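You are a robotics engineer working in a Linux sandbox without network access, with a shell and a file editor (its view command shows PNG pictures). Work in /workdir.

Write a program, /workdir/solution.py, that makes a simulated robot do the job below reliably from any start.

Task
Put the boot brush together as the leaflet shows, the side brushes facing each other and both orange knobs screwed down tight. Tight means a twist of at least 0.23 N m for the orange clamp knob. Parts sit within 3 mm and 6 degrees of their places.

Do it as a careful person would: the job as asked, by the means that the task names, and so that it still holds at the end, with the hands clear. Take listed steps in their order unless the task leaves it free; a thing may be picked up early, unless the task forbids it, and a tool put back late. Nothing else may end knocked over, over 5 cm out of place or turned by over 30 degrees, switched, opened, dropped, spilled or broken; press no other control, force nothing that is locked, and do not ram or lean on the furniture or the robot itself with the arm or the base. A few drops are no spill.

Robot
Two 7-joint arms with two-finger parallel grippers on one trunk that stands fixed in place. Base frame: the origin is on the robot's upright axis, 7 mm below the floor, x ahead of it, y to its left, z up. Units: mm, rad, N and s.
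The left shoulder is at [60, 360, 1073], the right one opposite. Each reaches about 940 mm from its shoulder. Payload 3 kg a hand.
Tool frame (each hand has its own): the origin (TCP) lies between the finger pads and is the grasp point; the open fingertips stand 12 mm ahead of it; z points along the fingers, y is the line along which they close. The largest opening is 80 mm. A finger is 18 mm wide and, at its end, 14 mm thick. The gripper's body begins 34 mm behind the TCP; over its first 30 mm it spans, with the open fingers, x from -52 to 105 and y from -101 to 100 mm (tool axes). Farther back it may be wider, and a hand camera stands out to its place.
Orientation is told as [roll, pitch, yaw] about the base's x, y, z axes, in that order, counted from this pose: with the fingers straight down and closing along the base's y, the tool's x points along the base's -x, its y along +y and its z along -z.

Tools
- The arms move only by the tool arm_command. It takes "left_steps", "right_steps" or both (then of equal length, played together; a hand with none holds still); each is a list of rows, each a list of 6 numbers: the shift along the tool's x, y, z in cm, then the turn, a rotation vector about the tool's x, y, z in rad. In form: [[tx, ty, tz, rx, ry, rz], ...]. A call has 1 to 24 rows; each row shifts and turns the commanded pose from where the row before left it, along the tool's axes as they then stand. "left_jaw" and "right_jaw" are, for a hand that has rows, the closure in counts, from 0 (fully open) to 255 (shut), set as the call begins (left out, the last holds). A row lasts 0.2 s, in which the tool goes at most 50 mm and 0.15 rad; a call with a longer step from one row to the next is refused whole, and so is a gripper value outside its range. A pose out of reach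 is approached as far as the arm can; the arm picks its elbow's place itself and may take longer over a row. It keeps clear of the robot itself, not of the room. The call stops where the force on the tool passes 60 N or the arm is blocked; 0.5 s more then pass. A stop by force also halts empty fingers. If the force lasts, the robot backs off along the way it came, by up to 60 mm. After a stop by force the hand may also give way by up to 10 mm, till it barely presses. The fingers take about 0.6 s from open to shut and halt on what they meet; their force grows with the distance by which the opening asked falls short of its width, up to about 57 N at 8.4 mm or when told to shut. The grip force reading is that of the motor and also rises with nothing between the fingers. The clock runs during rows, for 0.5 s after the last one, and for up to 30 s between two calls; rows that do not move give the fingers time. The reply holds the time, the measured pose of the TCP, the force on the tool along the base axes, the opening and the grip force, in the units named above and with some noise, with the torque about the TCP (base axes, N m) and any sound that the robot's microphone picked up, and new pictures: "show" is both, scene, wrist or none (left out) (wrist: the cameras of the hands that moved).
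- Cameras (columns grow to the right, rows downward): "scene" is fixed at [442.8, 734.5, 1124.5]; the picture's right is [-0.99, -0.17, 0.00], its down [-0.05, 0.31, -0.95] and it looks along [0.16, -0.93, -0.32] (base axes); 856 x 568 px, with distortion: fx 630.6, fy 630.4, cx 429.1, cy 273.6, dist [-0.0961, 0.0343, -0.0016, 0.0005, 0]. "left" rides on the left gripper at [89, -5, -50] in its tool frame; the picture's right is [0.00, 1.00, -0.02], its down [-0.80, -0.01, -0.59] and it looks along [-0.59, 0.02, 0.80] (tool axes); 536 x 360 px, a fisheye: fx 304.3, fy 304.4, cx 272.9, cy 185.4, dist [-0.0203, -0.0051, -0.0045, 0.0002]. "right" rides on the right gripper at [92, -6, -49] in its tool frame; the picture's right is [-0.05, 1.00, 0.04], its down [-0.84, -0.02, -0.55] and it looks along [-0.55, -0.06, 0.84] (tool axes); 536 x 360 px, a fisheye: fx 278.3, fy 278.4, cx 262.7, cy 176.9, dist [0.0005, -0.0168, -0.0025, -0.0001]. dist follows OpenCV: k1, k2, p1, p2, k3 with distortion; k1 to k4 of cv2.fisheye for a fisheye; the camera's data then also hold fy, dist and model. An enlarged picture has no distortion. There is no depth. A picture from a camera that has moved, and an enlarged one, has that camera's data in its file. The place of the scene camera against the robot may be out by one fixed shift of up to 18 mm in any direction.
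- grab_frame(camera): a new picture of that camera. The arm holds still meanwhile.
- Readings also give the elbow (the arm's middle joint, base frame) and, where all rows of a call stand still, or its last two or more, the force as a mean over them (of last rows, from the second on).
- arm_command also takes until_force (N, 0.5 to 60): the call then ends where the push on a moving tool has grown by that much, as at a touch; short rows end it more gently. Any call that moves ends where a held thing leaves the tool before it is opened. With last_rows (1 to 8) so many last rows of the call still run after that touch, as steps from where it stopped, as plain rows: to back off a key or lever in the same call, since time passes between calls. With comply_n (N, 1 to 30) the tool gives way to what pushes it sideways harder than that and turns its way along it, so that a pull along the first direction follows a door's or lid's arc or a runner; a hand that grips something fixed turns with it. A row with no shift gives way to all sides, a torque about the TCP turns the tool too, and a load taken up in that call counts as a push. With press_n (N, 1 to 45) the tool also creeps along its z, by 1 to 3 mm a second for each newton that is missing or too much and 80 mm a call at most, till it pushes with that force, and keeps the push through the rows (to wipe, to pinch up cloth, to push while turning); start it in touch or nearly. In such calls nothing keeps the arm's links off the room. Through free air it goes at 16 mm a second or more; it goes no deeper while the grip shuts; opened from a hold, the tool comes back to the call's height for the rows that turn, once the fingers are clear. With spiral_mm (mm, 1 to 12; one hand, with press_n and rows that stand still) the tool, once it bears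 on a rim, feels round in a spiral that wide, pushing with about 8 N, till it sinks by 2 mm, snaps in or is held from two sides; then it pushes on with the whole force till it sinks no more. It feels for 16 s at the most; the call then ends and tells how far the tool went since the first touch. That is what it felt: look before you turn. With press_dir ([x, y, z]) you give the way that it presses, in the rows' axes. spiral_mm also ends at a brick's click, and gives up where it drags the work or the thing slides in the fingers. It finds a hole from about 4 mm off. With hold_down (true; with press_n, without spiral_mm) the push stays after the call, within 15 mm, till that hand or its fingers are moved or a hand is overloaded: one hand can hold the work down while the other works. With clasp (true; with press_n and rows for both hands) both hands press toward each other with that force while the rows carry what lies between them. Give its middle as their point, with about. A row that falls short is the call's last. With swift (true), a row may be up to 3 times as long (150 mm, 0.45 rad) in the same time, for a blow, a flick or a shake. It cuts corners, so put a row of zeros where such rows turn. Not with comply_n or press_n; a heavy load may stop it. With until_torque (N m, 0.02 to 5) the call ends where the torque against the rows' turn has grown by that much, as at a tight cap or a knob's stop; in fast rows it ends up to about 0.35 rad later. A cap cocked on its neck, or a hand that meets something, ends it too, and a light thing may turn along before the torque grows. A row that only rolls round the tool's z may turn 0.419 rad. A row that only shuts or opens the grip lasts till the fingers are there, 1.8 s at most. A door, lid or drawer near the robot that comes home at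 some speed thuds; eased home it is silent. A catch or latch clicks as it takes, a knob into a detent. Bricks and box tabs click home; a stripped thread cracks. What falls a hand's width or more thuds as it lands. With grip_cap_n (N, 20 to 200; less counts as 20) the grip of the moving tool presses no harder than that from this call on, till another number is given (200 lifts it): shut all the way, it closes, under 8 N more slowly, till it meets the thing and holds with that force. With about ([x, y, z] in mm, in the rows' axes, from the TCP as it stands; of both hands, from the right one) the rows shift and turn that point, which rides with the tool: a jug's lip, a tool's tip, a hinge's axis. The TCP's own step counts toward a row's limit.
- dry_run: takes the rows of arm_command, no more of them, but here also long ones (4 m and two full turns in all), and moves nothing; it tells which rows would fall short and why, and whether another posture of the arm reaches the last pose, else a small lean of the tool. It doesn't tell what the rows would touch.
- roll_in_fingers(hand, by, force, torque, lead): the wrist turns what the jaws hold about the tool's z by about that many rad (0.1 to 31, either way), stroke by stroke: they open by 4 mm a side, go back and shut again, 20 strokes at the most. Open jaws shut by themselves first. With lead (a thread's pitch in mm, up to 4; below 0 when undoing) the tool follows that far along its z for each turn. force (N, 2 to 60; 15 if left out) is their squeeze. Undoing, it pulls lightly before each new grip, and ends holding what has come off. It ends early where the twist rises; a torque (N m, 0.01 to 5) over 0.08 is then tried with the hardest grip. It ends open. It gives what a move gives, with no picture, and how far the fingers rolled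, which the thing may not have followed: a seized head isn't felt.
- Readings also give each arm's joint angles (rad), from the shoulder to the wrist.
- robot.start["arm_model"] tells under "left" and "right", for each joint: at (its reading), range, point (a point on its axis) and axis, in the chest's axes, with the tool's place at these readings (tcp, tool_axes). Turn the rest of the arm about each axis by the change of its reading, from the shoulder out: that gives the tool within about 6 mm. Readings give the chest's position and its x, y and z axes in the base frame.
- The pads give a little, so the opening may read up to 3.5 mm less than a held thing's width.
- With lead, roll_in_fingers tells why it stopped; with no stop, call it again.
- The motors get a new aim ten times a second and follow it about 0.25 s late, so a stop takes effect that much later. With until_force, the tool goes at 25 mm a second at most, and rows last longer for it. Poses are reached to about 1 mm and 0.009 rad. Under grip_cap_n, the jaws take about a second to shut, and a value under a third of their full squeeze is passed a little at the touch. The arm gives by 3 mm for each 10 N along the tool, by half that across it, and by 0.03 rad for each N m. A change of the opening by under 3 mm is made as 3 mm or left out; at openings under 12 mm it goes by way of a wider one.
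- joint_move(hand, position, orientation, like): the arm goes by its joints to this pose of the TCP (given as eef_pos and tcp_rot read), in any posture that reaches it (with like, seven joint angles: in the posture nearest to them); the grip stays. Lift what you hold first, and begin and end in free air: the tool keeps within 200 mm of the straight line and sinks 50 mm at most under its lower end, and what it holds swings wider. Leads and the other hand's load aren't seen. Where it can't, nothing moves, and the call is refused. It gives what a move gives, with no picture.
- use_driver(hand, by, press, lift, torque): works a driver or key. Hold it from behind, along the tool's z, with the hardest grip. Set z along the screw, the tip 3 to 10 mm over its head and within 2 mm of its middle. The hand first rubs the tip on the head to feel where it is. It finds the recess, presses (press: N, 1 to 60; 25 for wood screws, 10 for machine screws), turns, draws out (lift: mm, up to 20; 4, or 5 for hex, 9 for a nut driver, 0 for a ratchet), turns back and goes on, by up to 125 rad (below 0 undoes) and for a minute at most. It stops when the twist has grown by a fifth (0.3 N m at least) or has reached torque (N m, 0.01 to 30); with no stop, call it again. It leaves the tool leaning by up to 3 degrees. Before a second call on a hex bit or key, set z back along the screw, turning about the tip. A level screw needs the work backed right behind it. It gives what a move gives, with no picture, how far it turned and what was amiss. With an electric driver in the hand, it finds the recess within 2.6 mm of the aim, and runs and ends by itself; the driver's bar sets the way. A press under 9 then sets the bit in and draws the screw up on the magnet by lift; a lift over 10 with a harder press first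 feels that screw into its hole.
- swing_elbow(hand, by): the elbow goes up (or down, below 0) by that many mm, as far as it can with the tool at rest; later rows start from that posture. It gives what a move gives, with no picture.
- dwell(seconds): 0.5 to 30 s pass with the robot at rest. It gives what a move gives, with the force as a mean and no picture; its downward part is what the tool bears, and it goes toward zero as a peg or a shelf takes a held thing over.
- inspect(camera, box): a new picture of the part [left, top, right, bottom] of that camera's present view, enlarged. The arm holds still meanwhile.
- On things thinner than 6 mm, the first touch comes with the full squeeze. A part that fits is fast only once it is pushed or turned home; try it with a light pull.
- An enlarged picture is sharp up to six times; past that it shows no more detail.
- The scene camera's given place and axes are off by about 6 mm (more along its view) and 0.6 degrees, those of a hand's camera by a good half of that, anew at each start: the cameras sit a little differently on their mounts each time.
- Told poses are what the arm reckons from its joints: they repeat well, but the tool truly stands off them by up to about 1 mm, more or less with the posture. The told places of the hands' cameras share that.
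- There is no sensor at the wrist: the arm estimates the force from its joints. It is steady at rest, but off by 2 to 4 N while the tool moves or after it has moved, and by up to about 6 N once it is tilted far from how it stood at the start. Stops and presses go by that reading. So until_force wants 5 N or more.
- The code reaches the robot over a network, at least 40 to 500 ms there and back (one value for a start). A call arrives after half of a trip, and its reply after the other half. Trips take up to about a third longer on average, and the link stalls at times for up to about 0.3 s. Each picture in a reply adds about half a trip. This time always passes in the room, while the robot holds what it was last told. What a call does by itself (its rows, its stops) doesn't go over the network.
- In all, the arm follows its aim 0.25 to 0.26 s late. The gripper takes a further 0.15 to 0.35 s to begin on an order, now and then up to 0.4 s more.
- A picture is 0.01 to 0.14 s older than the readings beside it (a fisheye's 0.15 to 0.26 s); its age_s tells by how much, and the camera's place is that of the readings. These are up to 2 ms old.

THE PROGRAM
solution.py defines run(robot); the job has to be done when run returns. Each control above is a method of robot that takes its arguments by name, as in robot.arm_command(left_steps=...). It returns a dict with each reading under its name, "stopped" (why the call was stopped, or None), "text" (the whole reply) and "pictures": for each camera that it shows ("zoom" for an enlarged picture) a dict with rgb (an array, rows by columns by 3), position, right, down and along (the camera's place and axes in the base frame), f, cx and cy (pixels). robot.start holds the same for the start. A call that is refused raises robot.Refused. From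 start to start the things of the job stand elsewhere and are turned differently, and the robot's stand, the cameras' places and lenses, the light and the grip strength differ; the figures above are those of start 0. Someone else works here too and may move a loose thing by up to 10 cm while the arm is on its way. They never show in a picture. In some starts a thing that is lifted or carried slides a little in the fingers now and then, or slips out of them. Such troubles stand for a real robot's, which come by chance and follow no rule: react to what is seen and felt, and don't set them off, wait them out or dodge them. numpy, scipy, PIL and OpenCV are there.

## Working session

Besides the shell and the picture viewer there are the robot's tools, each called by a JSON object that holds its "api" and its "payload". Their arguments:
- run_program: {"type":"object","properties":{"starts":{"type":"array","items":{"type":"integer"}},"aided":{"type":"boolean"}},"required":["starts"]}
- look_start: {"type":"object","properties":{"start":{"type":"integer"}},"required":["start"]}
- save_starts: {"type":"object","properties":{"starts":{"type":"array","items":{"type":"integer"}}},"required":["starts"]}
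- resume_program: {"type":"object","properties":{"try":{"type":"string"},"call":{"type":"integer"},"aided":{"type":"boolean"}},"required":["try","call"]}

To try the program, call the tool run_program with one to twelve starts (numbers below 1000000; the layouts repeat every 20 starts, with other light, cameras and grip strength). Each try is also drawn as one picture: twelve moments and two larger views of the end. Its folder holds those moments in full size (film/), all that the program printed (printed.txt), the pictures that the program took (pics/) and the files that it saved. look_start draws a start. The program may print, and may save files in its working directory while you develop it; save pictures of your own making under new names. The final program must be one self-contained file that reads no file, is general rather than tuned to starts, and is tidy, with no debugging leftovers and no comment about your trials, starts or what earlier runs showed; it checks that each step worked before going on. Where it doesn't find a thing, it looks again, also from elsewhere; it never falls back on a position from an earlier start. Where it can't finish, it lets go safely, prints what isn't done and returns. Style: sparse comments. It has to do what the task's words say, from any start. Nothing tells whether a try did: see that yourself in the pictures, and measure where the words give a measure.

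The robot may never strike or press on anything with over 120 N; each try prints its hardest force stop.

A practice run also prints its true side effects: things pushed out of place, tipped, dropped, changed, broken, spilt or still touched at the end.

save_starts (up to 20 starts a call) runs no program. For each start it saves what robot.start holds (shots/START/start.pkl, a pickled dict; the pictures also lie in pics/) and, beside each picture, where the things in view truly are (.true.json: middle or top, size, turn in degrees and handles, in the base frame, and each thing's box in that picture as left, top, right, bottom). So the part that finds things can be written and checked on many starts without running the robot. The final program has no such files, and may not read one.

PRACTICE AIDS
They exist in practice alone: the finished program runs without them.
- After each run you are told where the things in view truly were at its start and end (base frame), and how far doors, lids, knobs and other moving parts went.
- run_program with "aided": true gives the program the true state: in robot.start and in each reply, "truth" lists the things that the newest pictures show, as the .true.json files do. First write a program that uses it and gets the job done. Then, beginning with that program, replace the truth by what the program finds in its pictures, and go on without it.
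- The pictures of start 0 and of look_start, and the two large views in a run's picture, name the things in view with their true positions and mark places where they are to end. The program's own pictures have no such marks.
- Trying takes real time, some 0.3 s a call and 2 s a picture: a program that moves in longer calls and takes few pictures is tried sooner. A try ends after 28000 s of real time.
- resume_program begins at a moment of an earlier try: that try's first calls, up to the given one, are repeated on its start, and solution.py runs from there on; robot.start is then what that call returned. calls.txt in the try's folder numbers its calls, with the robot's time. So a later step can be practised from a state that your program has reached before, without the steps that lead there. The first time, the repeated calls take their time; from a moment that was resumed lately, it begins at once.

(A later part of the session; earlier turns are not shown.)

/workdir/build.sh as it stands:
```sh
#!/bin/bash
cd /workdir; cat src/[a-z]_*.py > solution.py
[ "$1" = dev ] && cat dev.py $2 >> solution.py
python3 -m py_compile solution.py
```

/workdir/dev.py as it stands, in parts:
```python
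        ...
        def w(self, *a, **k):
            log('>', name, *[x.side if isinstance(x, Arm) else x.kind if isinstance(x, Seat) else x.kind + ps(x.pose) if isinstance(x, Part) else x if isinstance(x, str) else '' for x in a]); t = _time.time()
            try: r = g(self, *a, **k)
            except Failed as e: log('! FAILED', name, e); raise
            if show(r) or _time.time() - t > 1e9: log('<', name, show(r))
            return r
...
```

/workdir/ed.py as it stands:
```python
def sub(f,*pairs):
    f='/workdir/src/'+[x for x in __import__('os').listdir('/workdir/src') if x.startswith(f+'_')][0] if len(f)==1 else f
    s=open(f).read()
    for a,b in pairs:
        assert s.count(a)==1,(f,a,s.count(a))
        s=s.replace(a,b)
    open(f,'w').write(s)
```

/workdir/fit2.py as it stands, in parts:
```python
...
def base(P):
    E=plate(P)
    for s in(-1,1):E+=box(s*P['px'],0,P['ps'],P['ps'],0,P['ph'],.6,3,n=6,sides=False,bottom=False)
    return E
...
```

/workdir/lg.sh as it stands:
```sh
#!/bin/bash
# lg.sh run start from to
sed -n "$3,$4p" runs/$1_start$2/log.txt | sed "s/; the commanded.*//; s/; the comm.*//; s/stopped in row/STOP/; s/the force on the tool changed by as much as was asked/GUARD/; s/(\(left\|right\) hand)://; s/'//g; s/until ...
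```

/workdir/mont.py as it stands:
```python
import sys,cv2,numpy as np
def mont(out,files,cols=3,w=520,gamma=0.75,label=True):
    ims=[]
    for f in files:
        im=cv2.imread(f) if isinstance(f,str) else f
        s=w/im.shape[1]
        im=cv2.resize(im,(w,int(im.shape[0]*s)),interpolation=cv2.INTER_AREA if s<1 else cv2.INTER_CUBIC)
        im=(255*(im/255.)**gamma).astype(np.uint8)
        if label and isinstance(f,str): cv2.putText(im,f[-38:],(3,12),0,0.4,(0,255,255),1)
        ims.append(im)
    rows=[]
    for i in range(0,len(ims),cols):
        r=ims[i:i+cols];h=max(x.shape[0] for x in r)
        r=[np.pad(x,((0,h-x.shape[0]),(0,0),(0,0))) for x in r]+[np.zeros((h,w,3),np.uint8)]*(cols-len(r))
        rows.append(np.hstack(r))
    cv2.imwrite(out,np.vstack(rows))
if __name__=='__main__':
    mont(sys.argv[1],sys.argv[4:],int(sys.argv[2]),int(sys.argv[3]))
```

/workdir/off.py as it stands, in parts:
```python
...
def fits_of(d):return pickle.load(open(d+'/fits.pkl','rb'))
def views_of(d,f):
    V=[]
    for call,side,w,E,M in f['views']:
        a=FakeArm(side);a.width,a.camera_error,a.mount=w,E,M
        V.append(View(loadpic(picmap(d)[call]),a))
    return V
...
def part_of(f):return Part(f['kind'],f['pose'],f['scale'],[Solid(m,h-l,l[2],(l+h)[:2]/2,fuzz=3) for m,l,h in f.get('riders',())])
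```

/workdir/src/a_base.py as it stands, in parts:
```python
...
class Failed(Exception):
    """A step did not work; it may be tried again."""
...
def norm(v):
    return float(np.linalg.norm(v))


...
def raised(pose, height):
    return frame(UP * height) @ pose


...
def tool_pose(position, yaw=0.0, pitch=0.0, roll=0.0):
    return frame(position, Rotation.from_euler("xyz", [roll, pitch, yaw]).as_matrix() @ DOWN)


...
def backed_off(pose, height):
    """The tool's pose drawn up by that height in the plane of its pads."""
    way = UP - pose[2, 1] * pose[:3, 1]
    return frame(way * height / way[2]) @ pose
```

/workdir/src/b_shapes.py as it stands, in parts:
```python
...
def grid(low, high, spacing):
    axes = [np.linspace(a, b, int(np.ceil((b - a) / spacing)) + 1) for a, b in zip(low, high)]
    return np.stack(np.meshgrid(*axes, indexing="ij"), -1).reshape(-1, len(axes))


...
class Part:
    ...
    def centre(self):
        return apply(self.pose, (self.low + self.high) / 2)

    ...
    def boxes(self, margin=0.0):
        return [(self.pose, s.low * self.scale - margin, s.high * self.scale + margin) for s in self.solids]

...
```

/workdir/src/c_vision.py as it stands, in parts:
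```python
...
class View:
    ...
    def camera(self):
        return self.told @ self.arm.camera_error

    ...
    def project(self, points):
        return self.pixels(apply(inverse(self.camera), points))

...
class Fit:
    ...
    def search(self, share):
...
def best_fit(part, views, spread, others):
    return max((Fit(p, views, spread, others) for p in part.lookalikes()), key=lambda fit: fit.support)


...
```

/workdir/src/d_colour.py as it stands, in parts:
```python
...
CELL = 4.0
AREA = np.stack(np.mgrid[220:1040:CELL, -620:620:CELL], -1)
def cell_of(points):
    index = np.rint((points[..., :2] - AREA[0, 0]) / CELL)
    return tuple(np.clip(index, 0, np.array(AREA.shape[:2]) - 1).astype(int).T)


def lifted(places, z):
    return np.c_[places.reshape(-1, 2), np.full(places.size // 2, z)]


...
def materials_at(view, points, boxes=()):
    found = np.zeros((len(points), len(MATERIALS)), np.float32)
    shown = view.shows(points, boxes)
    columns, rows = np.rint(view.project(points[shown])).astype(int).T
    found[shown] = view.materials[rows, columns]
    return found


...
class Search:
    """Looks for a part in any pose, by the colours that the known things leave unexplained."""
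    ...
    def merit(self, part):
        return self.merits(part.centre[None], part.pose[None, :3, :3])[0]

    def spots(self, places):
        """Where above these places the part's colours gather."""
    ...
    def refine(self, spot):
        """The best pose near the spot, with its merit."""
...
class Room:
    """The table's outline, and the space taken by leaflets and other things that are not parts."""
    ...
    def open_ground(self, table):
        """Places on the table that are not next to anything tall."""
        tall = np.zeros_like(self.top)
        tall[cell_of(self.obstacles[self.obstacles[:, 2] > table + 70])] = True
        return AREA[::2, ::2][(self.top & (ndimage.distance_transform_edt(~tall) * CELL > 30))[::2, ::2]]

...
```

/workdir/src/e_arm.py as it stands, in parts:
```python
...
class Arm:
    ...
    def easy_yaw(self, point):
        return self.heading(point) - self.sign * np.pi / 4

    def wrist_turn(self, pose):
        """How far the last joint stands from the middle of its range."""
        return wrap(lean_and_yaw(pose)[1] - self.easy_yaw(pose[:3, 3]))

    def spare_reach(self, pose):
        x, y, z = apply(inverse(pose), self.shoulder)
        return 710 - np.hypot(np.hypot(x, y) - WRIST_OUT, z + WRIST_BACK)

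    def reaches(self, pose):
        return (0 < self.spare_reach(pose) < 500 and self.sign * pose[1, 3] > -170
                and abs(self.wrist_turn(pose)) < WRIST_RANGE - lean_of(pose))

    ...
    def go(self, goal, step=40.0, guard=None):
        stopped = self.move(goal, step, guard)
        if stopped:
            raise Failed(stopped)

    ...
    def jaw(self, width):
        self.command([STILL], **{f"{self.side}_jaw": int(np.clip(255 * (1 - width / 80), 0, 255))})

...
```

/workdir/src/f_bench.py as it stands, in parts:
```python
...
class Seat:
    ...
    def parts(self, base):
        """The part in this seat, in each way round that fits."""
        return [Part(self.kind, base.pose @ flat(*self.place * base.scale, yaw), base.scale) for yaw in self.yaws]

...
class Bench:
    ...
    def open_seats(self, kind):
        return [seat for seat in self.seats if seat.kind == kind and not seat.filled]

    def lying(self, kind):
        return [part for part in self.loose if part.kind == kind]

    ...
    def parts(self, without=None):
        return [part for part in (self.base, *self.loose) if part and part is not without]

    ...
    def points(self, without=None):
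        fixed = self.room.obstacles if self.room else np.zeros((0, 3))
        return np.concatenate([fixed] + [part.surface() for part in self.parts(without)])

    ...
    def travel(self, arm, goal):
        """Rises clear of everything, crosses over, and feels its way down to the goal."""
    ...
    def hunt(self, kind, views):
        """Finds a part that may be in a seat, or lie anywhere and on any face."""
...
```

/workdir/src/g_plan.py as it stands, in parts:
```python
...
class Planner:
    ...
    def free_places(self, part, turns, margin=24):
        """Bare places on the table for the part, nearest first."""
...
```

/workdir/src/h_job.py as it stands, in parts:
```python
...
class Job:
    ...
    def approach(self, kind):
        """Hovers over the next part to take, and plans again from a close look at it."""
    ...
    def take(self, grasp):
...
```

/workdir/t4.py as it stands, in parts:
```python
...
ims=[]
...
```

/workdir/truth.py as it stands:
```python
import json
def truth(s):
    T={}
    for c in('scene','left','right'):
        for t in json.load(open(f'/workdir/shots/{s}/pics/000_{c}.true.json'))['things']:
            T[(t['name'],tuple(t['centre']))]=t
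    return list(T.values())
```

```bash
cd /workdir && python3 - <<'E'
from ed import sub
sub('g',('def free_places(self, part, turns, margin=24):','def free_places(self, part, turns, margin=24, without=None):'),
('''        points = self.bench.points()
        turned''','''        points = self.bench.points(without)
        turned'''),
('''        for (_, tipped, drop), grasp, face in sorted((w for w in ways if w[0]), key=lambda way: way[0][0])[:12]:
            for moved in self.free_places(tipped, np.array([0, 1, -1, 2, -2, 3, -3, 4]) * np.pi / 4, 40):
''','''        ways = sorted((way for way in ways if way[0]), key=lambda way: way[0][0])
        for ((_, tipped, drop), grasp, face), margin in itertools.product(ways[:8], (40, 20)):
            for moved in self.free_places(tipped, np.array([0, 1, -1, 2, -2, 3, -3, 4]) * np.pi / 4, margin, part):
'''))
E
cat > e13.py <<'E'

# dev: drop one part of each kind from a leaning hand
_step = Job.step
_spoiled = set()
def _spoil(self, kind):
    if kind in _spoiled or kind not in KINDS: return _step(self, kind)
    bench = self.bench
    move = self.approach(kind); arm = move.grasp.arm
    _spoiled.add(kind)
    bench.loose.remove(move.grasp.part)
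    self.take(move.grasp)
    rg = np.random.default_rng(int(bench.table * 1000) + len(kind))
    part = move.grasp.part
    spot = next(self.planner.free_places(part, [0], 30)).centre
    if rg.random() < ONBASE: spot = bench.base.centre + np.r_[rg.uniform(-50, 50, 2), 0]
    z = bench.table + 90
    lean = rg.choice([-0.9, 0.9]) * np.eye(2)[rg.integers(2)]
    while True:
        pose = tool_pose((*spot[:2], z), arm.easy_yaw(spot), *lean)
        if bench.gap(arm, pose, bench.points()) > 12: break
        z += 5
    _S['log']('SPOIL', kind, spot, lean, z)
    try: bench.travel(arm, pose)
    except Failed: pass
    arm.held = None
    arm.jaw(80)
    raise Failed('dev drop ' + kind)
Job.step = _spoil
KINDS, ONBASE = ORDER, 0.3
E
./build.sh dev e13.py
```

```text
(no output)
```

{"api": "run_program", "payload": {"starts": [109,110,114,118], "aided": true}}

```text
start 109: the program ran to its end; ended at 1251 s after 681 calls; force stops 0; side effects: none; picture: runs/033_start109/film.png
truly, at the start (base frame, mm): boot brush base middle [680.0, 35.0, 788.0], turned -133.0 degrees; flat tread brush middle [740.0, -208.0, 760.0], turned 18.0 degrees; black riser middle [479.0, 163.0, 762.0], turned 17.0 degrees; dark side brush middle [494.0, -72.0, 756.0], turned -24.0 degrees; flat tread brush middle [717.0, 228.0, 760.0], turned -31.0 degrees; black riser middle [536.0, -240.0, 762.0], turned 58.0 degrees; dark side brush middle [588.0, 349.0, 756.0], turned 116.0 degrees; orange clamp knob middle [403.0, -40.0, 749.0], turned -21.0 degrees; orange clamp knob middle [410.0, -142.0, 749.0], turned 68.0 degrees; red heel stud middle [447.0, 486.0, 766.0], turned -139.0 degrees; silver stud middle [413.0, 456.0, 763.0], turned -139.0 degrees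; silver stud middle [481.0, 515.0, 763.0], turned -139.0 degrees; long stud block middle [464.0, 501.0, 750.0], turned -139.0 degrees; silver stud middle [515.0, 545.0, 763.0], turned -139.0 degrees
truly, at the end (base frame, mm): boot brush base middle [682.0, 33.0, 788.0], turned -133.0 degrees; flat tread brush middle [659.0, 55.0, 772.0], turned -133.0 degrees; black riser middle [745.0, 99.0, 773.0], turned 49.0 degrees; dark side brush middle [627.0, -24.0, 809.0], turned 47.0 degrees; flat tread brush middle [705.0, 11.0, 772.0], turned 47.0 degrees; black riser middle [619.0, -34.0, 773.0], turned -133.0 degrees; dark side brush middle [736.0, 90.0, 809.0], turned -133.0 degrees; orange clamp knob middle [745.0, 99.0, 832.0], turned -148.0 degrees; orange clamp knob middle [619.0, -33.0, 832.0], turned -5.0 degrees; red heel stud middle [447.0, 486.0, 766.0], turned -139.0 degrees; silver stud middle [413.0, 456.0, 763.0], turned -139.0 degrees; silver stud middle [481.0, 515.0, 763.0], turned -139.0 degrees; silver stud middle [515.0, 545.0, 763.0], turned -139.0 degrees; long stud block middle [464.0, 501.0, 750.0], turned -139.0 degrees; short stud block middle [477.0, 702.0, 750.0], turned -101.0 degrees
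truly, parts that move: light switch rocker turns from -7 (shut) to 7 (open) degrees: 7 at the start, 7 to 7 on the way, 7 at the end
6 dev drop tread brush; dev drop riser; dev drop side brush; the side brush slipped out of the fingers; dev drop knob

start 110: the program ran to its end; ended at 564 s after 239 calls; force stops 0; side effects: stud block b tipped; stud tipped; stud tipped; stud tipped; stud tipped; stud on the floor; picture: runs/033_start110/film.png
truly, at the start (base frame, mm): boot brush base middle [607.0, 10.0, 785.0], turned 10.0 degrees; flat tread brush middle [547.0, -169.0, 755.0], turned 164.0 degrees; black riser middle [580.0, 324.0, 757.0], turned -147.0 degrees; dark side brush middle [664.0, 162.0, 751.0], turned 106.0 degrees; flat tread brush middle [510.0, 238.0, 755.0], turned 87.0 degrees; black riser middle [434.0, -162.0, 757.0], turned 84.0 degrees; dark side brush middle [410.0, -60.0, 751.0], turned -59.0 degrees; orange clamp knob middle [396.0, 251.0, 744.0], turned -118.0 degrees; orange clamp knob middle [365.0, -153.0, 744.0], turned -113.0 degrees; silver stud middle [415.0, 437.0, 758.0], turned -134.0 degrees; red heel stud middle [446.0, 470.0, 760.0], turned -134.0 degrees; silver stud middle [477.0, 502.0, 758.0], turned -134.0 degrees; long stud block middle [462.0, 486.0, 745.0], turned -134.0 degrees; silver stud middle [508.0, 535.0, 758.0], turned -134.0 degrees; boot brush leaflet middle [851.0, -4.0, 869.0], turned -94.0 degrees
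truly, at the end (base frame, mm): boot brush base middle [607.0, 10.0, 785.0], turned 10.0 degrees; flat tread brush middle [329.0, -297.0, 15.0], turned -51.0 degrees; black riser middle [580.0, 324.0, 757.0], turned -147.0 degrees; dark side brush middle [664.0, 162.0, 751.0], turned 106.0 degrees; flat tread brush middle [601.0, 42.0, 767.0], turned 11.0 degrees; black riser middle [394.0, -121.0, 757.0], turned 113.0 degrees; dark side brush middle [410.0, -60.0, 751.0], turned -59.0 degrees; orange clamp knob middle [396.0, 251.0, 744.0], turned -118.0 degrees; orange clamp knob middle [361.0, -154.0, 744.0], turned -109.0 degrees; long stud block middle [442.0, 365.0, 823.0], turned 136.0 degrees; silver stud middle [433.0, 386.0, 744.0], turned 16.0 degrees; silver stud middle [426.0, 406.0, 744.0], turned -150.0 degrees; short stud block middle [501.0, 714.0, 745.0], turned -92.0 degrees
10 ush; the tread brush is not where it was put; no tread brush in sight; something is in the way on the table; Letting go where it is: something is in the way on the table; the left arm fell short of its goal; The arms are not parked: the left arm fell short of its goal; read brush, riser, riser, side brush, side brush, knob, knob

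start 114: the program ran to its end; ended at 450 s after 252 calls; force stops 0; side effects: none; picture: runs/033_start114/film.png
truly, at the start (base frame, mm): boot brush base middle [571.0, 4.0, 792.0], turned -100.0 degrees; flat tread brush middle [635.0, -228.0, 763.0], turned 9.0 degrees; black riser middle [689.0, 65.0, 765.0], turned 75.0 degrees; dark side brush middle [442.0, -194.0, 759.0], turned 7.0 degrees; flat tread brush middle [561.0, 250.0, 763.0], turned -5.0 degrees; black riser middle [514.0, -214.0, 765.0], turned -105.0 degrees; dark side brush middle [394.0, 74.0, 759.0], turned -133.0 degrees; orange clamp knob middle [453.0, -63.0, 752.0], turned 76.0 degrees; orange clamp knob middle [709.0, -42.0, 752.0], turned 122.0 degrees; silver stud middle [468.0, 379.0, 766.0], turned -88.0 degrees; red heel stud middle [466.0, 424.0, 769.0], turned -88.0 degrees; silver stud middle [465.0, 469.0, 766.0], turned -88.0 degrees; long stud block middle [465.0, 447.0, 753.0], turned -88.0 degrees; silver stud middle [463.0, 514.0, 766.0], turned -88.0 degrees; boot brush leaflet middle [868.0, -75.0, 877.0], turned -90.0 degrees; stud leaflet middle [879.0, 483.0, 877.0], turned -87.0 degrees
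truly, at the end (base frame, mm): boot brush base middle [571.0, 4.0, 792.0], turned -100.0 degrees; flat tread brush middle [539.0, 10.0, 775.0], turned -100.0 degrees; black riser middle [746.0, 76.0, 765.0], turned 119.0 degrees; dark side brush middle [442.0, -194.0, 759.0], turned 7.0 degrees; flat tread brush middle [603.0, -1.0, 775.0], turned 80.0 degrees; black riser middle [542.0, 56.0, 815.0], turned 49.0 degrees; dark side brush middle [394.0, 74.0, 759.0], turned -133.0 degrees; orange clamp knob middle [453.0, -63.0, 752.0], turned 76.0 degrees; orange clamp knob middle [709.0, -42.0, 752.0], turned 122.0 degrees; boot brush leaflet middle [868.0, -75.0, 877.0], turned -90.0 degrees; red heel stud middle [466.0, 424.0, 769.0], turned -88.0 degrees; silver stud middle [468.0, 379.0, 766.0], turned -88.0 degrees; silver stud middle [465.0, 469.0, 766.0], turned -88.0 degrees; silver stud middle [463.0, 514.0, 766.0], turned -88.0 degrees; long stud block middle [465.0, 447.0, 753.0], turned -88.0 degrees; short stud block middle [420.0, 634.0, 753.0], turned -89.0 degrees
9 dev drop tread brush; the tread brush slipped out of the fingers; dev drop riser; the right arm fell short of its goal; he arms are not parked: the right arm fell short of its goal; Not fitted: riser, riser, side brush, side brush, knob, knob

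start 118: the program ran to its end; ended at 1158 s after 567 calls; force stops 0; side effects: none; picture: runs/033_start118/film.png
truly, at the start (base frame, mm): boot brush base middle [672.0, -2.0, 778.0], turned -170.0 degrees; flat tread brush middle [509.0, 89.0, 750.0], turned -104.0 degrees; black riser middle [609.0, 121.0, 751.0], turned -101.0 degrees; dark side brush middle [745.0, 147.0, 746.0], turned 72.0 degrees; flat tread brush middle [446.0, -64.0, 750.0], turned -101.0 degrees; black riser middle [611.0, -250.0, 751.0], turned -23.0 degrees; dark side brush middle [662.0, -154.0, 746.0], turned 88.0 degrees; orange clamp knob middle [512.0, 200.0, 739.0], turned -147.0 degrees; orange clamp knob middle [542.0, -174.0, 739.0], turned 173.0 degrees; silver stud middle [555.0, 397.0, 753.0], turned -94.0 degrees; red heel stud middle [558.0, 441.0, 755.0], turned -94.0 degrees; long stud block middle [559.0, 464.0, 740.0], turned -94.0 degrees; silver stud middle [560.0, 486.0, 753.0], turned -94.0 degrees
truly, at the end (base frame, mm): boot brush base middle [672.0, -2.0, 778.0], turned -171.0 degrees; flat tread brush middle [667.0, 29.0, 761.0], turned -171.0 degrees; black riser middle [582.0, -17.0, 763.0], turned -170.0 degrees; dark side brush middle [594.0, -16.0, 799.0], turned 9.0 degrees; flat tread brush middle [677.0, -34.0, 761.0], turned 10.0 degrees; black riser middle [761.0, 13.0, 763.0], turned -168.0 degrees; dark side brush middle [750.0, 11.0, 799.0], turned -171.0 degrees; orange clamp knob middle [582.0, -17.0, 822.0], turned 173.0 degrees; orange clamp knob middle [570.0, -105.0, 739.0], turned 90.0 degrees; red heel stud middle [558.0, 441.0, 755.0], turned -94.0 degrees; silver stud middle [555.0, 397.0, 753.0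], turned -94.0 degrees; silver stud middle [560.0, 486.0, 753.0], turned -94.0 degrees; long stud block middle [559.0, 464.0, 740.0], turned -94.0 degrees; silver stud middle [563.0, 531.0, 753.0], turned -94.0 degrees; short stud block middle [559.0, 682.0, 740.0], turned -95.0 degrees
truly, parts that move: light switch rocker turns from -7 (shut) to 7 (open) degrees: 7 at the start, 7 to 7 on the way, 7 at the end
8 dev drop tread brush; no tread brush in sight; dev drop riser; dev drop side brush; dev drop knob; no knob in sight; Not fitted: knob
```

```bash
cd /workdir; cat > ov.sh <<'E'
#!/bin/bash
# ov.sh run start : overview
grep -n "SPOIL\|< next_move\|FAILED step\|FAILED survey\|FAILED let_go\|> examine\|< examine\|> tip_over" runs/$1_start$2/log.txt | sed 's/:[0-9]*|[0-9]* /:/; s/< next_move//; s/! FAILED step/!/; s/  */ /g; s/\[ /[/g; s/\. / /g; s/\.\]/]/g; s/open [0-9]* //; s/-0 /0 /g; s/lean \[0 0 0\] //; s/-> seat.*/-> seat/' | cut -c1-130 | awk -F: -v a=${3:-0} -v b=${4:-99999} '$1>=a&&$1<=b'
E
chmod +x ov.sh; ./ov.sh 033 110 | head -24; echo; ./ov.sh 033 114 | head -24; echo; ./ov.sh 033 118
```

```text
92: right cost 1.6 at [547 -169 757] -> seat
98: right cost -1.7 at [547 -169 757] -> seat
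105:SPOIL tread brush [568 -168 755.33991605] [0.9 0 ] 845.4660741709132
109:! dev drop tread brush
139:> examine tread brush[453.6 -171 775 ] y-133.9 t179.9
146:< examine True
159:> examine riser[394 -121.4 735.5] y-67.6 t0.3
168:< examine True
173: left cost 2.3 at [510 238 757] -> seat
180: left cost -2.3 at [510 238 757] -> seat
234: right cost 18.9 at [422 -203 774] lean [0.5 -0.49 0 ] -> TURN [485.9 -153.8 805 ] y-134.2 t90.0
241: right cost 14.6 at [422 -203 774] lean [0.5 -0.49 0 ] -> TURN [485.9 -153.8 805 ] y-134.2 t90.0
248:> tip_over 
261:> examine tread brush[489.3 -150.3 805 ] y-134.2 t90.0
267:< examine False
269:! the tread brush is not where it was put
296:> examine tread brush[469.5 493.5 769.4] y45.9 t170.9
302:< examine False
303:> examine tread brush[469.5 493.5 769.4] y-134.1 t171.0
309:< examine False
314:! no tread brush in sight
340:> examine tread brush[469.8 499.5 761.2] y45.6 t156.4
348:< examine False
349:> examine tread brush[446 474.3 761.8] y-134.9 t155.7

92: right cost 1.2 at [637 -229 765] -> seat
98: right cost -2.3 at [636 -228 765] -> seat
105:SPOIL tread brush [597.82082543 -0.07394842 793.47050078] [-0.9 0 ] 908.8555180206228
109:! dev drop tread brush
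135:> examine tread brush[610.3 72.4 762.9] y78.5 t7.9
141:< examine True
154:> examine riser[746.6 75.1 745 ] y119.6 t1.3
163:< examine True
168: left cost 18.0 at [603 32 788] lean [-0.13 0.03 0 ] -> seat
174: left cost 12.3 at [603 32 788] lean [-0.13 0.03 0 ] -> seat
227: left cost 11.6 at [606 246 765] -> seat
234: left cost 5.2 at [606 245 765] -> seat
246:! the tread brush slipped out of the fingers
280:> examine tread brush[560 247 746.9] y-4.7 t2.9
289:< examine True
294: left cost 4.0 at [560 247 765] lean [0.02 0.25 0 ] -> RELAY [640 168 743.9] y-4.5 t0.0
300: left cost 1.6 at [560 247 765] lean [0.02 0.25 0 ] -> RELAY [640 168 743.9] y-4.4 t0.0
321: left cost 1.1 at [655 167 765] -> seat
327: left cost 0.2 at [654 167 765] -> seat
395: right cost 1.3 at [514 -214 780] -> seat
402: right cost -2.1 at [513 -214 780] -> seat
409:SPOIL riser [568.84832727 33.53432644 793.47050078] [0 0.9] 848.8555180206228
414:! dev drop riser
420:! FAILED let_go the right arm fell short of its goal

90: right cost 3.5 at [445 -63 751] -> seat
96: right cost -0.6 at [445 -64 751] -> seat
103:SPOIL tread brush [448 -72 749.70383359] [0.9 0 ] 830.5272578744572
107:! dev drop tread brush
137:> examine tread brush[558.7 686.9 753.6] y-94.9 t172.0
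146:< examine False
147:> examine tread brush[560.4 444 755.6] y-93.6 t159.4
157:< examine False
162: left cost 5.1 at [508 89 751] -> seat
169: left cost -0.9 at [509 89 751] -> seat
205:! no tread brush in sight
232:> examine tread brush[558 443.2 752.2] y86.4 t172.5
241:< examine False
242:> examine tread brush[560 443.8 756.3] y86.5 t160.7
250:< examine False
255:! no tread brush in sight
281:> examine tread brush[420.4 -118.1 754 ] y81.0 t98.2
288:< examine True
293: right cost 12.0 at [401 -115 763] lean [-0.05 -0.26 0 ] -> TURN [437.3 -98.1 746.2] y81.2 t44.7
299: right cost 8.5 at [400 -115 763] lean [-0.05 -0.28 0 ] -> TURN [437.3 -98.2 746.2] y80.9 t44.7
306:> tip_over 
319:> examine tread brush[431.9 -97.3 730.5] y80.9 t0.0
325:< examine True
329: right cost 11.4 at [414 -93 762] lean [-0.05 -0.28 0 ] -> TURN [437.3 -98.2 746.2] y-99.3 t44.7
335: right cost 8.8 at [414 -94 763] lean [-0.05 -0.28 0 ] -> TURN [437.3 -98.2 746.2] y-99.4 t44.7
342:> tip_over 
355:> examine tread brush[431.9 -97.3 730.5] y-99.3 t0.0
362:< examine True
366: right cost 3.1 at [431 -97 751] -> seat
372: right cost -0.9 at [431 -97 751] -> seat
408: right cost 1.2 at [611 -250 766] -> seat
414: right cost -2.5 at [611 -250 766] -> seat
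421:SPOIL riser [616 -240 751.14207677] [0 0.9] 820.5272578744572
425:! dev drop riser
458:> examine riser[577.5 -203.3 731.4] y-141.2 t0.7
467:< examine True
472: left cost 2.2 at [609 121 766] -> seat
480: left cost -1.2 at [609 122 766] -> seat
516: right cost 6.6 at [577 -204 766] -> RELAY [472 -168 730.5] y-96.6 t0.0
523: right cost 2.8 at [577 -204 766] -> RELAY [472 -168 730.5] y-96.3 t0.0
544: left cost 5.1 at [472 -168 766] -> seat
551: left cost 1.7 at [473 -167 766] -> seat
587: left cost 10.3 at [745 147 750] -> seat
593: left cost 7.3 at [745 147 750] -> seat
600:SPOIL side brush [736 168 745.86851845] [0 -0.9] 955.5272578744572
604:! dev drop side brush
628:> examine side brush[729.7 186.1 732.2] y44.5 t0.9
635:< examine True
640: left cost 2.4 at [738 195 750] -> seat
646: left cost -1.9 at [739 195 750] -> seat
683: right cost 11.5 at [662 -154 750] -> seat
690: right cost 8.0 at [662 -154 750] -> seat
727: right cost 1.5 at [542 -174 746] -> seat
733: right cost -1.7 at [542 -174 746] -> seat
740:SPOIL knob [544 -168 738.67730255] [-0.9 0 ] 820.5272578744572
744:! dev drop knob
773: left cost 1.4 at [512 200 746] -> seat
779: left cost -1.8 at [513 201 746] -> seat
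914:! no knob in sight
```

```bash
cd /workdir && ./lg.sh 033 114 409 428 150; ./lg.sh 033 118 762 772 170; grep -h "examine" runs/033_start1*/log.txt | grep "fit#\|< ex" | sed 's/.*examine //; s/ d \[.*\] y[-0-9.]* / /; s/  */ /g; s/ERR.*\(\[.*\]\).*/\1/' | awk '/^(True|False)/{print best, $0; b=0; next} {for(i=1;i<=NF;i++) if($i=="sup" && $(i+1)>b){b=$(i+1); best=$0}}' | paste - - 
```

```text
238|429 SPOIL riser [568.84832727 33.53432644 793.47050078] [0. 0.9] 848.8555180206228
239|431 cmd r 9 [512.2 -213.9 923.7] [0.002 0.002 -0.27] F [-0.4 -0.8 0.1] Tz -0.12 w 29.0 
240|436 cmd r 18 [567.9 33.7 924.7] [0.904 -0.002 1.443] F [-1.2 1.5 0.1] Tz 0.09 w 29.0 
241|439 cmd r 3 {force: 12} [568.4 33.5 849.4] [0.904 0.0 1.442] F [-1.6 2.5 1.3] Tz 0.24 w 29.0 
242|441 cmd r 1 {right_jaw: 0} [568.4 33.6 849.5] [0.904 0.0 1.442] F [-1.6 2.4 1.3] Tz 0.24 w 80.0 
242|441 ! FAILED step dev drop riser
242|441 > let_go
242|441 > release right
243|442 cmd r 1 {right_jaw: 0} [568.4 33.6 849.5] [0.904 0.0 1.442] F [-1.6 2.4 1.6] Tz 0.23 w 80.0 
244|443 cmd r 8 [592.5 30.1 868.9] [0.901 -0.003 1.447] F [-0.2 2.9 -0.5] Tz -0.01 w 80.0 
244|443 ! FAILED release the right arm fell short of its goal
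244|443 ! FAILED let_go the right arm fell short of its goal
244|443 > let_go
244|443 > release right
245|444 cmd r 1 {right_jaw: 0} [592.3 30.1 868.8] [0.901 -0.003 1.449] F [-1.0 2.3 0.3] Tz 0.03 w 80.0 
246|445 cmd r 8 [592.7 29.5 869.9] [0.899 -0.003 1.449] F [-1.8 2.0 -0.7] Tz 0.03 w 80.0 
246|445 ! FAILED release the right arm fell short of its goal
246|445 ! FAILED let_go the right arm fell short of its goal
246|445 > let_go
246|445 > release right
461|942 fit#212 track_base base sup 0.87 n 450 d [-0.4 -0.1 0 0 0 0 ] [671.8 -2.7 730.5] y9.8 t0.0 ERR [-0.2 -0.7 1.4] -0.2
461|942 > hunt knob 
461|942 fit#213 hunt knob sup 0.30 n 154 d [-1.1 11.8 -12.3 -11.4 4.1 2.4] [876.2 500. 785.4] y92.6 t147.6 ERR [367.5 302.9 39.6] 14.6
461|942 fit#214 hunt knob sup 0.18 n 179 d [-0.3 -2.7 -1.1 3.9 11.5 11.4] [821.7 157.2 868.4] y-30.9 t99.0 ERR [313.3 -35.6 128.1] -18.9
461|942 fit#215 hunt knob sup 0.15 n 62 d [8.4 -3.2 -1.4 -0.3 5.1 7.9] [363.5 -271.3 845.1] y152.3 t151.4 ERR [-209.1 -163.3 98.9] 17.3 tilt 180
461|942 fit#216 hunt knob sup 0.19 n 79 d [12. -2.8 0.2 3.6 9.5 -3.7] [355.5 -253.9 780.5] y50.1 t147.1 ERR [-216.9 -145.3 34.7] 5.1 tilt 180
461|942 fit#217 hunt knob sup 0.09 n 85 d [-7.2 -4.8 -2.5 -15.1 -15.6 14.1] [856.1 240.5 872.5] y37.5 t105.7 ERR [349.5 34.9 131.3] 4.5
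461|942 < hunt False
461|942 > step knob
461|942 > approach knob
461|942 > next_move 
tread brush sup 1.00 n 121 t1.0 [ 0.4 -0.7 0.6] True	riser sup 0.79 n 252 t1.0 [-0. -1.5 -1.3] True
side brush sup 0.98 n 270 t2.0 [-0.3 -0.6 -0.1] True	side brush sup 0.87 n 271 t2.4 [ 0.7 -0.8 -0.2] True
side brush sup 0.97 n 266 t1.0 [ 0.5 -0.2 -0.2] True	knob sup 0.97 n 186 t0.5 [ 0.5 -0.4 0.1] True
tread brush sup 0.92 n 240 t179.2  True	riser sup 0.83 n 225 t0.5  True
tread brush sup 0.09 n 173 t94.0 [-152.1 -303.4 4.5] False	tread brush sup 0.59 n 240 t157.8 [-133.4 454.7 -23.9] False
tread brush sup 0.53 n 240 t156.5 [-135.8 452.7 -23.7] False	tread brush sup 0.65 n 240 t176.1 [-126.2 457. -32.9] False
tread brush sup 0.71 n 240 t176.8 [-151.8 430.9 -32.4] True	tread brush sup 0.98 n 94 t7.6 [-0.3 0.1 0.3] True
riser sup 0.87 n 252 t1.1 [ 0.5 -1. 0.5] True	tread brush sup 1.00 n 103 t0.4 [-0. 0.1 0.5] True
tread brush sup 0.71 n 240 t163.0 [ 50.4 591.8 -17.6] False	tread brush sup 0.52 n 240 t177.2 [ 48.1 354.1 -18.7] False
tread brush sup 0.50 n 216 t140.4 [-102.9 427. -13.1] False	tread brush sup 0.51 n 216 t139.6 [-103. 426.7 -13.3] False
tread brush sup 0.85 n 157 t96.7 [-0.2 0.1 0.3] True	tread brush sup 0.99 n 181 t98.0 [-0.6 -0.1 -0.1] True
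tread brush sup 1.00 n 135 t0.4 [-0.1 0.4 -0.2] True	riser sup 0.90 n 243 t0.3 [ 0.2 -0.5 0.3] True
side brush sup 0.97 n 240 t1.8 [-0.1 -0.6 0.2] True	
```

```bash
cd /workdir && cat > t21.py <<'E'
from off import *
import sys
d='runs/033_start118';FF=fits_of(d);ims=[]
for i,c in ((213,[570,-105,739]),([k for k,f in enumerate(FF) if f['who']=='hunt'][0],[402,-115,751])):
    f=FF[i];V=views_of(d,f)
    for v in V:
        u=np.rint(v.project(np.array([c],float))[0]).astype(int)
        im=np.pad(v.rgb.astype(np.uint8)[:,:,::-1],((200,200),(200,200),(0,0)))[u[1]+150:u[1]+250,u[0]+150:u[0]+250].copy()
        if im.shape[:2]!=(100,100):im=np.zeros((100,100,3),np.uint8)
        ims.append(im)
mont('tmp/a.png',ims,8,160)
a=Arm.__new__(Arm);a.sign=-1;a.shoulder=np.array([60,-360,1073.]);print(a.spare_reach(tool_pose([592.5,30.1,868.9],1.447,0,.901)),a.wrist_turn(tool_pose([592.5,30.1,868.9],1.447,0,.901)))
E
python3 t21.py
```

```text
-9.732532277113478 0.029341656619868317
```

View /workdir/tmp/a.png

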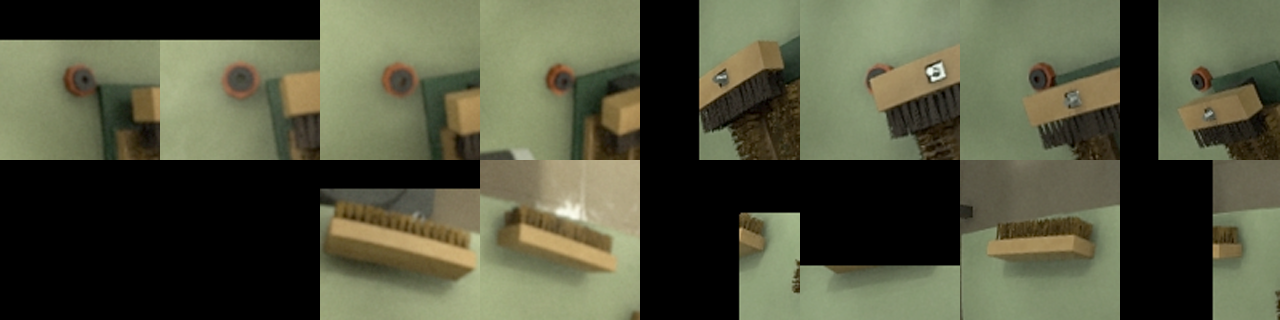

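```bash
cd /workdir && python3 - <<'E'
from ed import sub
sub('d',('''    def spots(self, places):
        """Where above these places the part's colours gather."""
        points = np.concatenate([lifted(places, self.table + z) for z in range(10, 125, 12)])
''','''    def spots(self, ground):
        """Where above the open ground something unexplained shows, best in the part's colours."""
        places = AREA[::2, ::2][ground[::2, ::2]]
        points = np.concatenate([lifted(places, self.table + z) for z in range(10, 125, 12)])
'''),
('''            gain = cv2.GaussianBlur(gain[..., np.unique(self.channels)].max(2), (0, 0), 3)
''','''            shown &= ground[cell_of(backdrop(view, points, self.table))]
            gain = cv2.GaussianBlur(gain[..., np.unique(self.channels)].max(2), (0, 0), 3) + 0.6
'''),
('''def classify(''','''def backdrop(view, points, z):
    """Where the lines of sight through the points come down to that height."""
    eye = view.camera[:3, 3]
    return eye + (points - eye) * (eye[2] - z) / (eye[2] - points[:, 2:])


def classify('''),
('''            eye, found = view.camera[:3, 3], materials_at(view, points)
            ends = eye + (points - eye) * (eye[2] - table) / (eye[2] - points[:, 2:])
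''','''            eye, found, ends = view.camera[:3, 3], materials_at(view, points), backdrop(view, points, table)
'''),
('''    def open_ground(self, table):
        """Places on the table that are not next to anything tall."""
        tall = np.zeros_like(self.top)
        tall[cell_of(self.obstacles[self.obstacles[:, 2] > table + 70])] = True
        return AREA[::2, ::2][(self.top & (ndimage.distance_transform_edt(~tall) * CELL > 30))[::2, ::2]]
''','''    def open_ground(self, z):
        """The table without the things that reach above that height."""
        taken = np.zeros_like(self.top)
        taken[cell_of(self.obstacles[self.obstacles[:, 2] > z])] = True
        return self.top & ~ndimage.binary_dilation(taken, iterations=4)
'''))
sub('f',('''            while len(self.lying(kind)) < len(self.open_seats(kind)) and self.hunt(kind, views):
                pass
        self.room = Room(views, self.table, self.parts())
''','''            while self.missing(kind) and self.hunt(kind, views):
                pass
        self.room = Room(views, self.table, self.parts())
        if not any(map(self.missing, ORDER)):
            self.ground = self.room.open_ground(self.table)
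'''),
("self.ground = self.room.open_ground(self.table)\n\n    def find_base","self.ground = self.room.open_ground(self.table + 70)\n\n    def find_base"),
('''    def mark(self''','''    def missing(self, kind):
        return len(self.lying(kind)) < len(self.open_seats(kind))

    def mark(self'''),
('''        fits = [(merit, best_fit(guess, views, ANY_WAY, self.boxes())) for merit, guess in guesses]
''','''        allowed = ndimage.binary_dilation(self.ground, iterations=3)
        fits = [(merit, best_fit(guess, views, ANY_WAY, self.boxes())) for merit, guess in guesses
                if allowed[cell_of(guess.centre)]]
'''),
("        if fit.support < 0.65 or search.merit(fit.part) < 0.15:","        if fit.support < 0.73 or search.merit(fit.part) < 0.1:"))
sub('h',("        arm.go(backed_off(arm.aim, 30), 8)\n","""        clear = backed_off(arm.aim, 30)
        arm.go(clear if arm.reaches(clear) else raised(arm.aim, 30), 8)
"""))
sub('g',("ways.append((grasp.cost + 100 * short + 1.5 * drop, tipped, drop))","ways.append((grasp.cost + 100 * short + 1.5 * drop + 3 * (tipped.centre[2] - table), tipped, drop))"))
E
cat > t22.py <<'E'
# replay the hunts of runs offline
from off import *
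import sys
for d in sys.argv[1:]:
    FF=fits_of(d);n=int(d.split('start')[1])
    D=[f for f in FF if f['who']=='discover'];V=views_of(d,D[0]);base=part_of([f for f in FF if f['who']=='measure_base'][-1]);table=base.pose[2,3]
    for v in V:classify(v,grid((400,-300,table),(760,300,table),15),())
    room=Room(V,table,[base]+[part_of(f) for f in D if f['support']>.75]);ground=room.open_ground(table);seen=set()
    for i,f in enumerate(FF):
        if f['who']=='track_base' and f['support']>.6:base=part_of(f)
        key=(f['views'][0][0],f['kind'])
        if f['who']!='hunt' or key in seen:continue
        seen.add(key);V=views_of(d,f)
        for v in V:classify(v,room.bare[::7],f['others'])
        known=[base]+list({id(b[0]):part_of(g) for b in f['others'] for g in FF[:i] if g['kind']!='base' and np.allclose(g['pose'],b[0])}.values())
        S=Search(Part(f['kind'],np.eye(4),base.scale),V,known,table);o=[]
        for sp in S.spots(ground):
            m,g=S.refine(sp)
            if not ndimage.binary_dilation(ground,iterations=3)[cell_of(g.centre)]:o.append('-');continue
            ft=best_fit(g,V,ANY_WAY,f['others']);e=min([norm(ft.part.centre-t['centre']) for t in f['truth']]+[999])
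            o.append('%.2f+%.2f%s'%(m,ft.support,'*%.0f'%e if e<30 else ''))
        print(n,i,f['kind'][:5],*o,flush=True)
E
python3 t22.py runs/033_start118 runs/033_start110 runs/033_start114 runs/033_start109; ./lg.sh 033 118 299 319 150
```

```text
118 68 tread 0.26+0.64*3 0.16+0.89 0.26+0.61*4 0.13+0.61 0.20+0.58*5
118 94 tread 0.26+0.63*4 0.14+0.89 0.26+0.63*3 0.14+0.49*22 -
118 111 tread 0.27+0.91*1 0.15+0.77 0.27+0.91*1 0.16+0.55*22 -
118 143 riser 0.42+0.95*1 0.26+0.46*4 -0.00+0.00*1 -0.09+0.18 -0.38+0.18
118 183 side  0.47+0.94*2 0.47+0.94*2 0.16+0.52 0.43+0.94*2 0.08+0.41
118 213 knob 0.04+0.71*2 0.15+0.00 -0.00+0.00*2 0.05+0.00 0.02+0.27
110 70 tread 0.38+0.72 0.38+0.73 0.38+0.73 0.23+0.43 -0.14+0.36
110 78 riser 0.23+0.77 0.12+0.37 -0.00+0.00 -0.35+0.73 0.03+0.34
110 113 tread -0.12+0.29 0.09+0.00*13 0.10+0.16 0.10+0.00*18 0.04+0.00*9
110 130 tread -0.14+0.28 - 0.09+0.00*11 0.09+0.00*13 -
114 70 tread 0.45+1.00*3 0.45+1.00*3 0.45+1.00*2 -0.09+0.45 -0.08+0.31
114 77 riser 0.45+0.92*1 0.02+1.00*1 0.32+0.47*9 -0.04+0.25 0.01+1.00*2
114 114 tread 0.40+1.00*3 0.39+1.00*3 0.39+1.00*3 -0.14+0.24 -0.09+0.26
109 68 tread 0.48+1.00*1 0.48+1.00*1 0.46+0.97*4 0.23+0.60 0.39+0.99*1
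109 102 riser 0.38+0.97*2 0.33+0.97*2 -0.00+0.00*1 -0.09+0.47 -0.42+0.29
109 145 side  0.60+1.00*1 0.60+1.00*1 0.55+1.00*1 0.20+0.55 -0.04+0.23
109 168 side  0.47+0.99*1 0.47+0.99*1 0.16+0.38 0.11+0.55*5 0.02+0.97*7
109 181 side  0.46+0.93*1 0.46+0.93*1 0.14+0.35 0.20+0.66*3 0.04+0.00*1
109 202 knob 0.46+0.87*2 0.02+0.24 0.12+0.00 0.13+0.34 -0.00+0.87*4
176|368 < next_move right cost 8.5 open 65 at [400. -115. 763.] lean [-0.05 -0.28 0 ] -> TURN [437.3 -98.2 746.2] y80.9 t44.7
176|368 > take 
177|371 cmd r 1 {right_jaw: 48} [387.4 -112.9 810.5] [-0.267 0.011 1.412] F [-1.9 0.0 0.0] Tz 0.04 w 64.7 
178|372 cmd r 2 {force: 12} [386.2 -112.6 810.4] [-0.286 0.004 1.412] F [-1.3 -1.4 -1.2] Tz 0.13 w 64.7 
179|375 cmd r 3 {force: 10} [399.9 -115.4 762.9] [-0.286 0.005 1.412] F [-0.2 0.0 -1.2] Tz 0.06 w 64.7 
180|377 cmd r 1 {right_jaw: 255} [400.5 -115.0 765.2] [-0.283 0.002 1.409] F [-0.7 -2.0 7.8] Tz 0.0 w 38.6 
181|379 cmd r 1 {right_jaw: 141} [400.6 -115.1 765.7] [-0.284 0.002 1.408] F [1.1 -1.5 -1.2] Tz 0.04 w 38.2 
181|379 > tip_over 
181|379 > lower right tread brush[437.3 -98.2 746.2] y80.9 t44.7
182|380 cmd r 4 [399.9 -115.1 810.7] [-0.292 0.002 1.41] F [-0.2 0.3 -2.7] Tz -0.1 w 38.2 
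183|383 cmd r 9 [432.1 -97.8 810.8] [0.641 -0.002 1.411] F [-0.1 2.8 -0.6] Tz 0.17 w 38.2 
184|384 cmd r 2 {force: 12} [432.0 -97.7 808.6] [0.639 -0.002 1.41] F [0.9 0.3 0.8] Tz 0.13 w 38.2 
185|386 cmd r 2 {force: 8} [431.7 -98.0 782.6] [0.641 0.007 1.41] F [-0.6 0.0 0.9] Tz -0.11 w 38.2 
186|389 cmd r 12 {force: 6} [432.4 -97.1 768.8] [0.642 0.007 1.41] F [-0.3 0.4 5.2] Tz 0.08 w 37.8 
187|390 cmd r 1 {right_jaw: 83} [432.4 -97.1 768.8] [0.641 0.007 1.41] F [1.0 1.1 -0.1] Tz 0.06 w 53.8 
188|393 cmd r 9 {force: 10} [453.4 -101.4 770.4] [0.641 0.007 1.41] F [0.4 1.5 -0.9] Tz 0.12 w 53.8 
188|393 > release right
189|394 cmd r 1 {right_jaw: 32} [453.3 -101.3 770.5] [0.641 0.007 1.41] F [0.4 1.4 -1.0] Tz 0.13 w 69.8 
190|396 cmd r 6 [475.7 -104.5 800.7] [0.641 0.007 1.41] F [-0.6 0.8 0.5] Tz -0.1 w 69.8 
191|398 cmd r 5 [475.8 -104.4 890.1] [0.641 0.007 1.41] F [-1.0 0.8 -1.4] Tz 0.05 w 69.8 
191|398 > examine tread brush[431.9 -97.3 730.5] y80.9 t0.0
```

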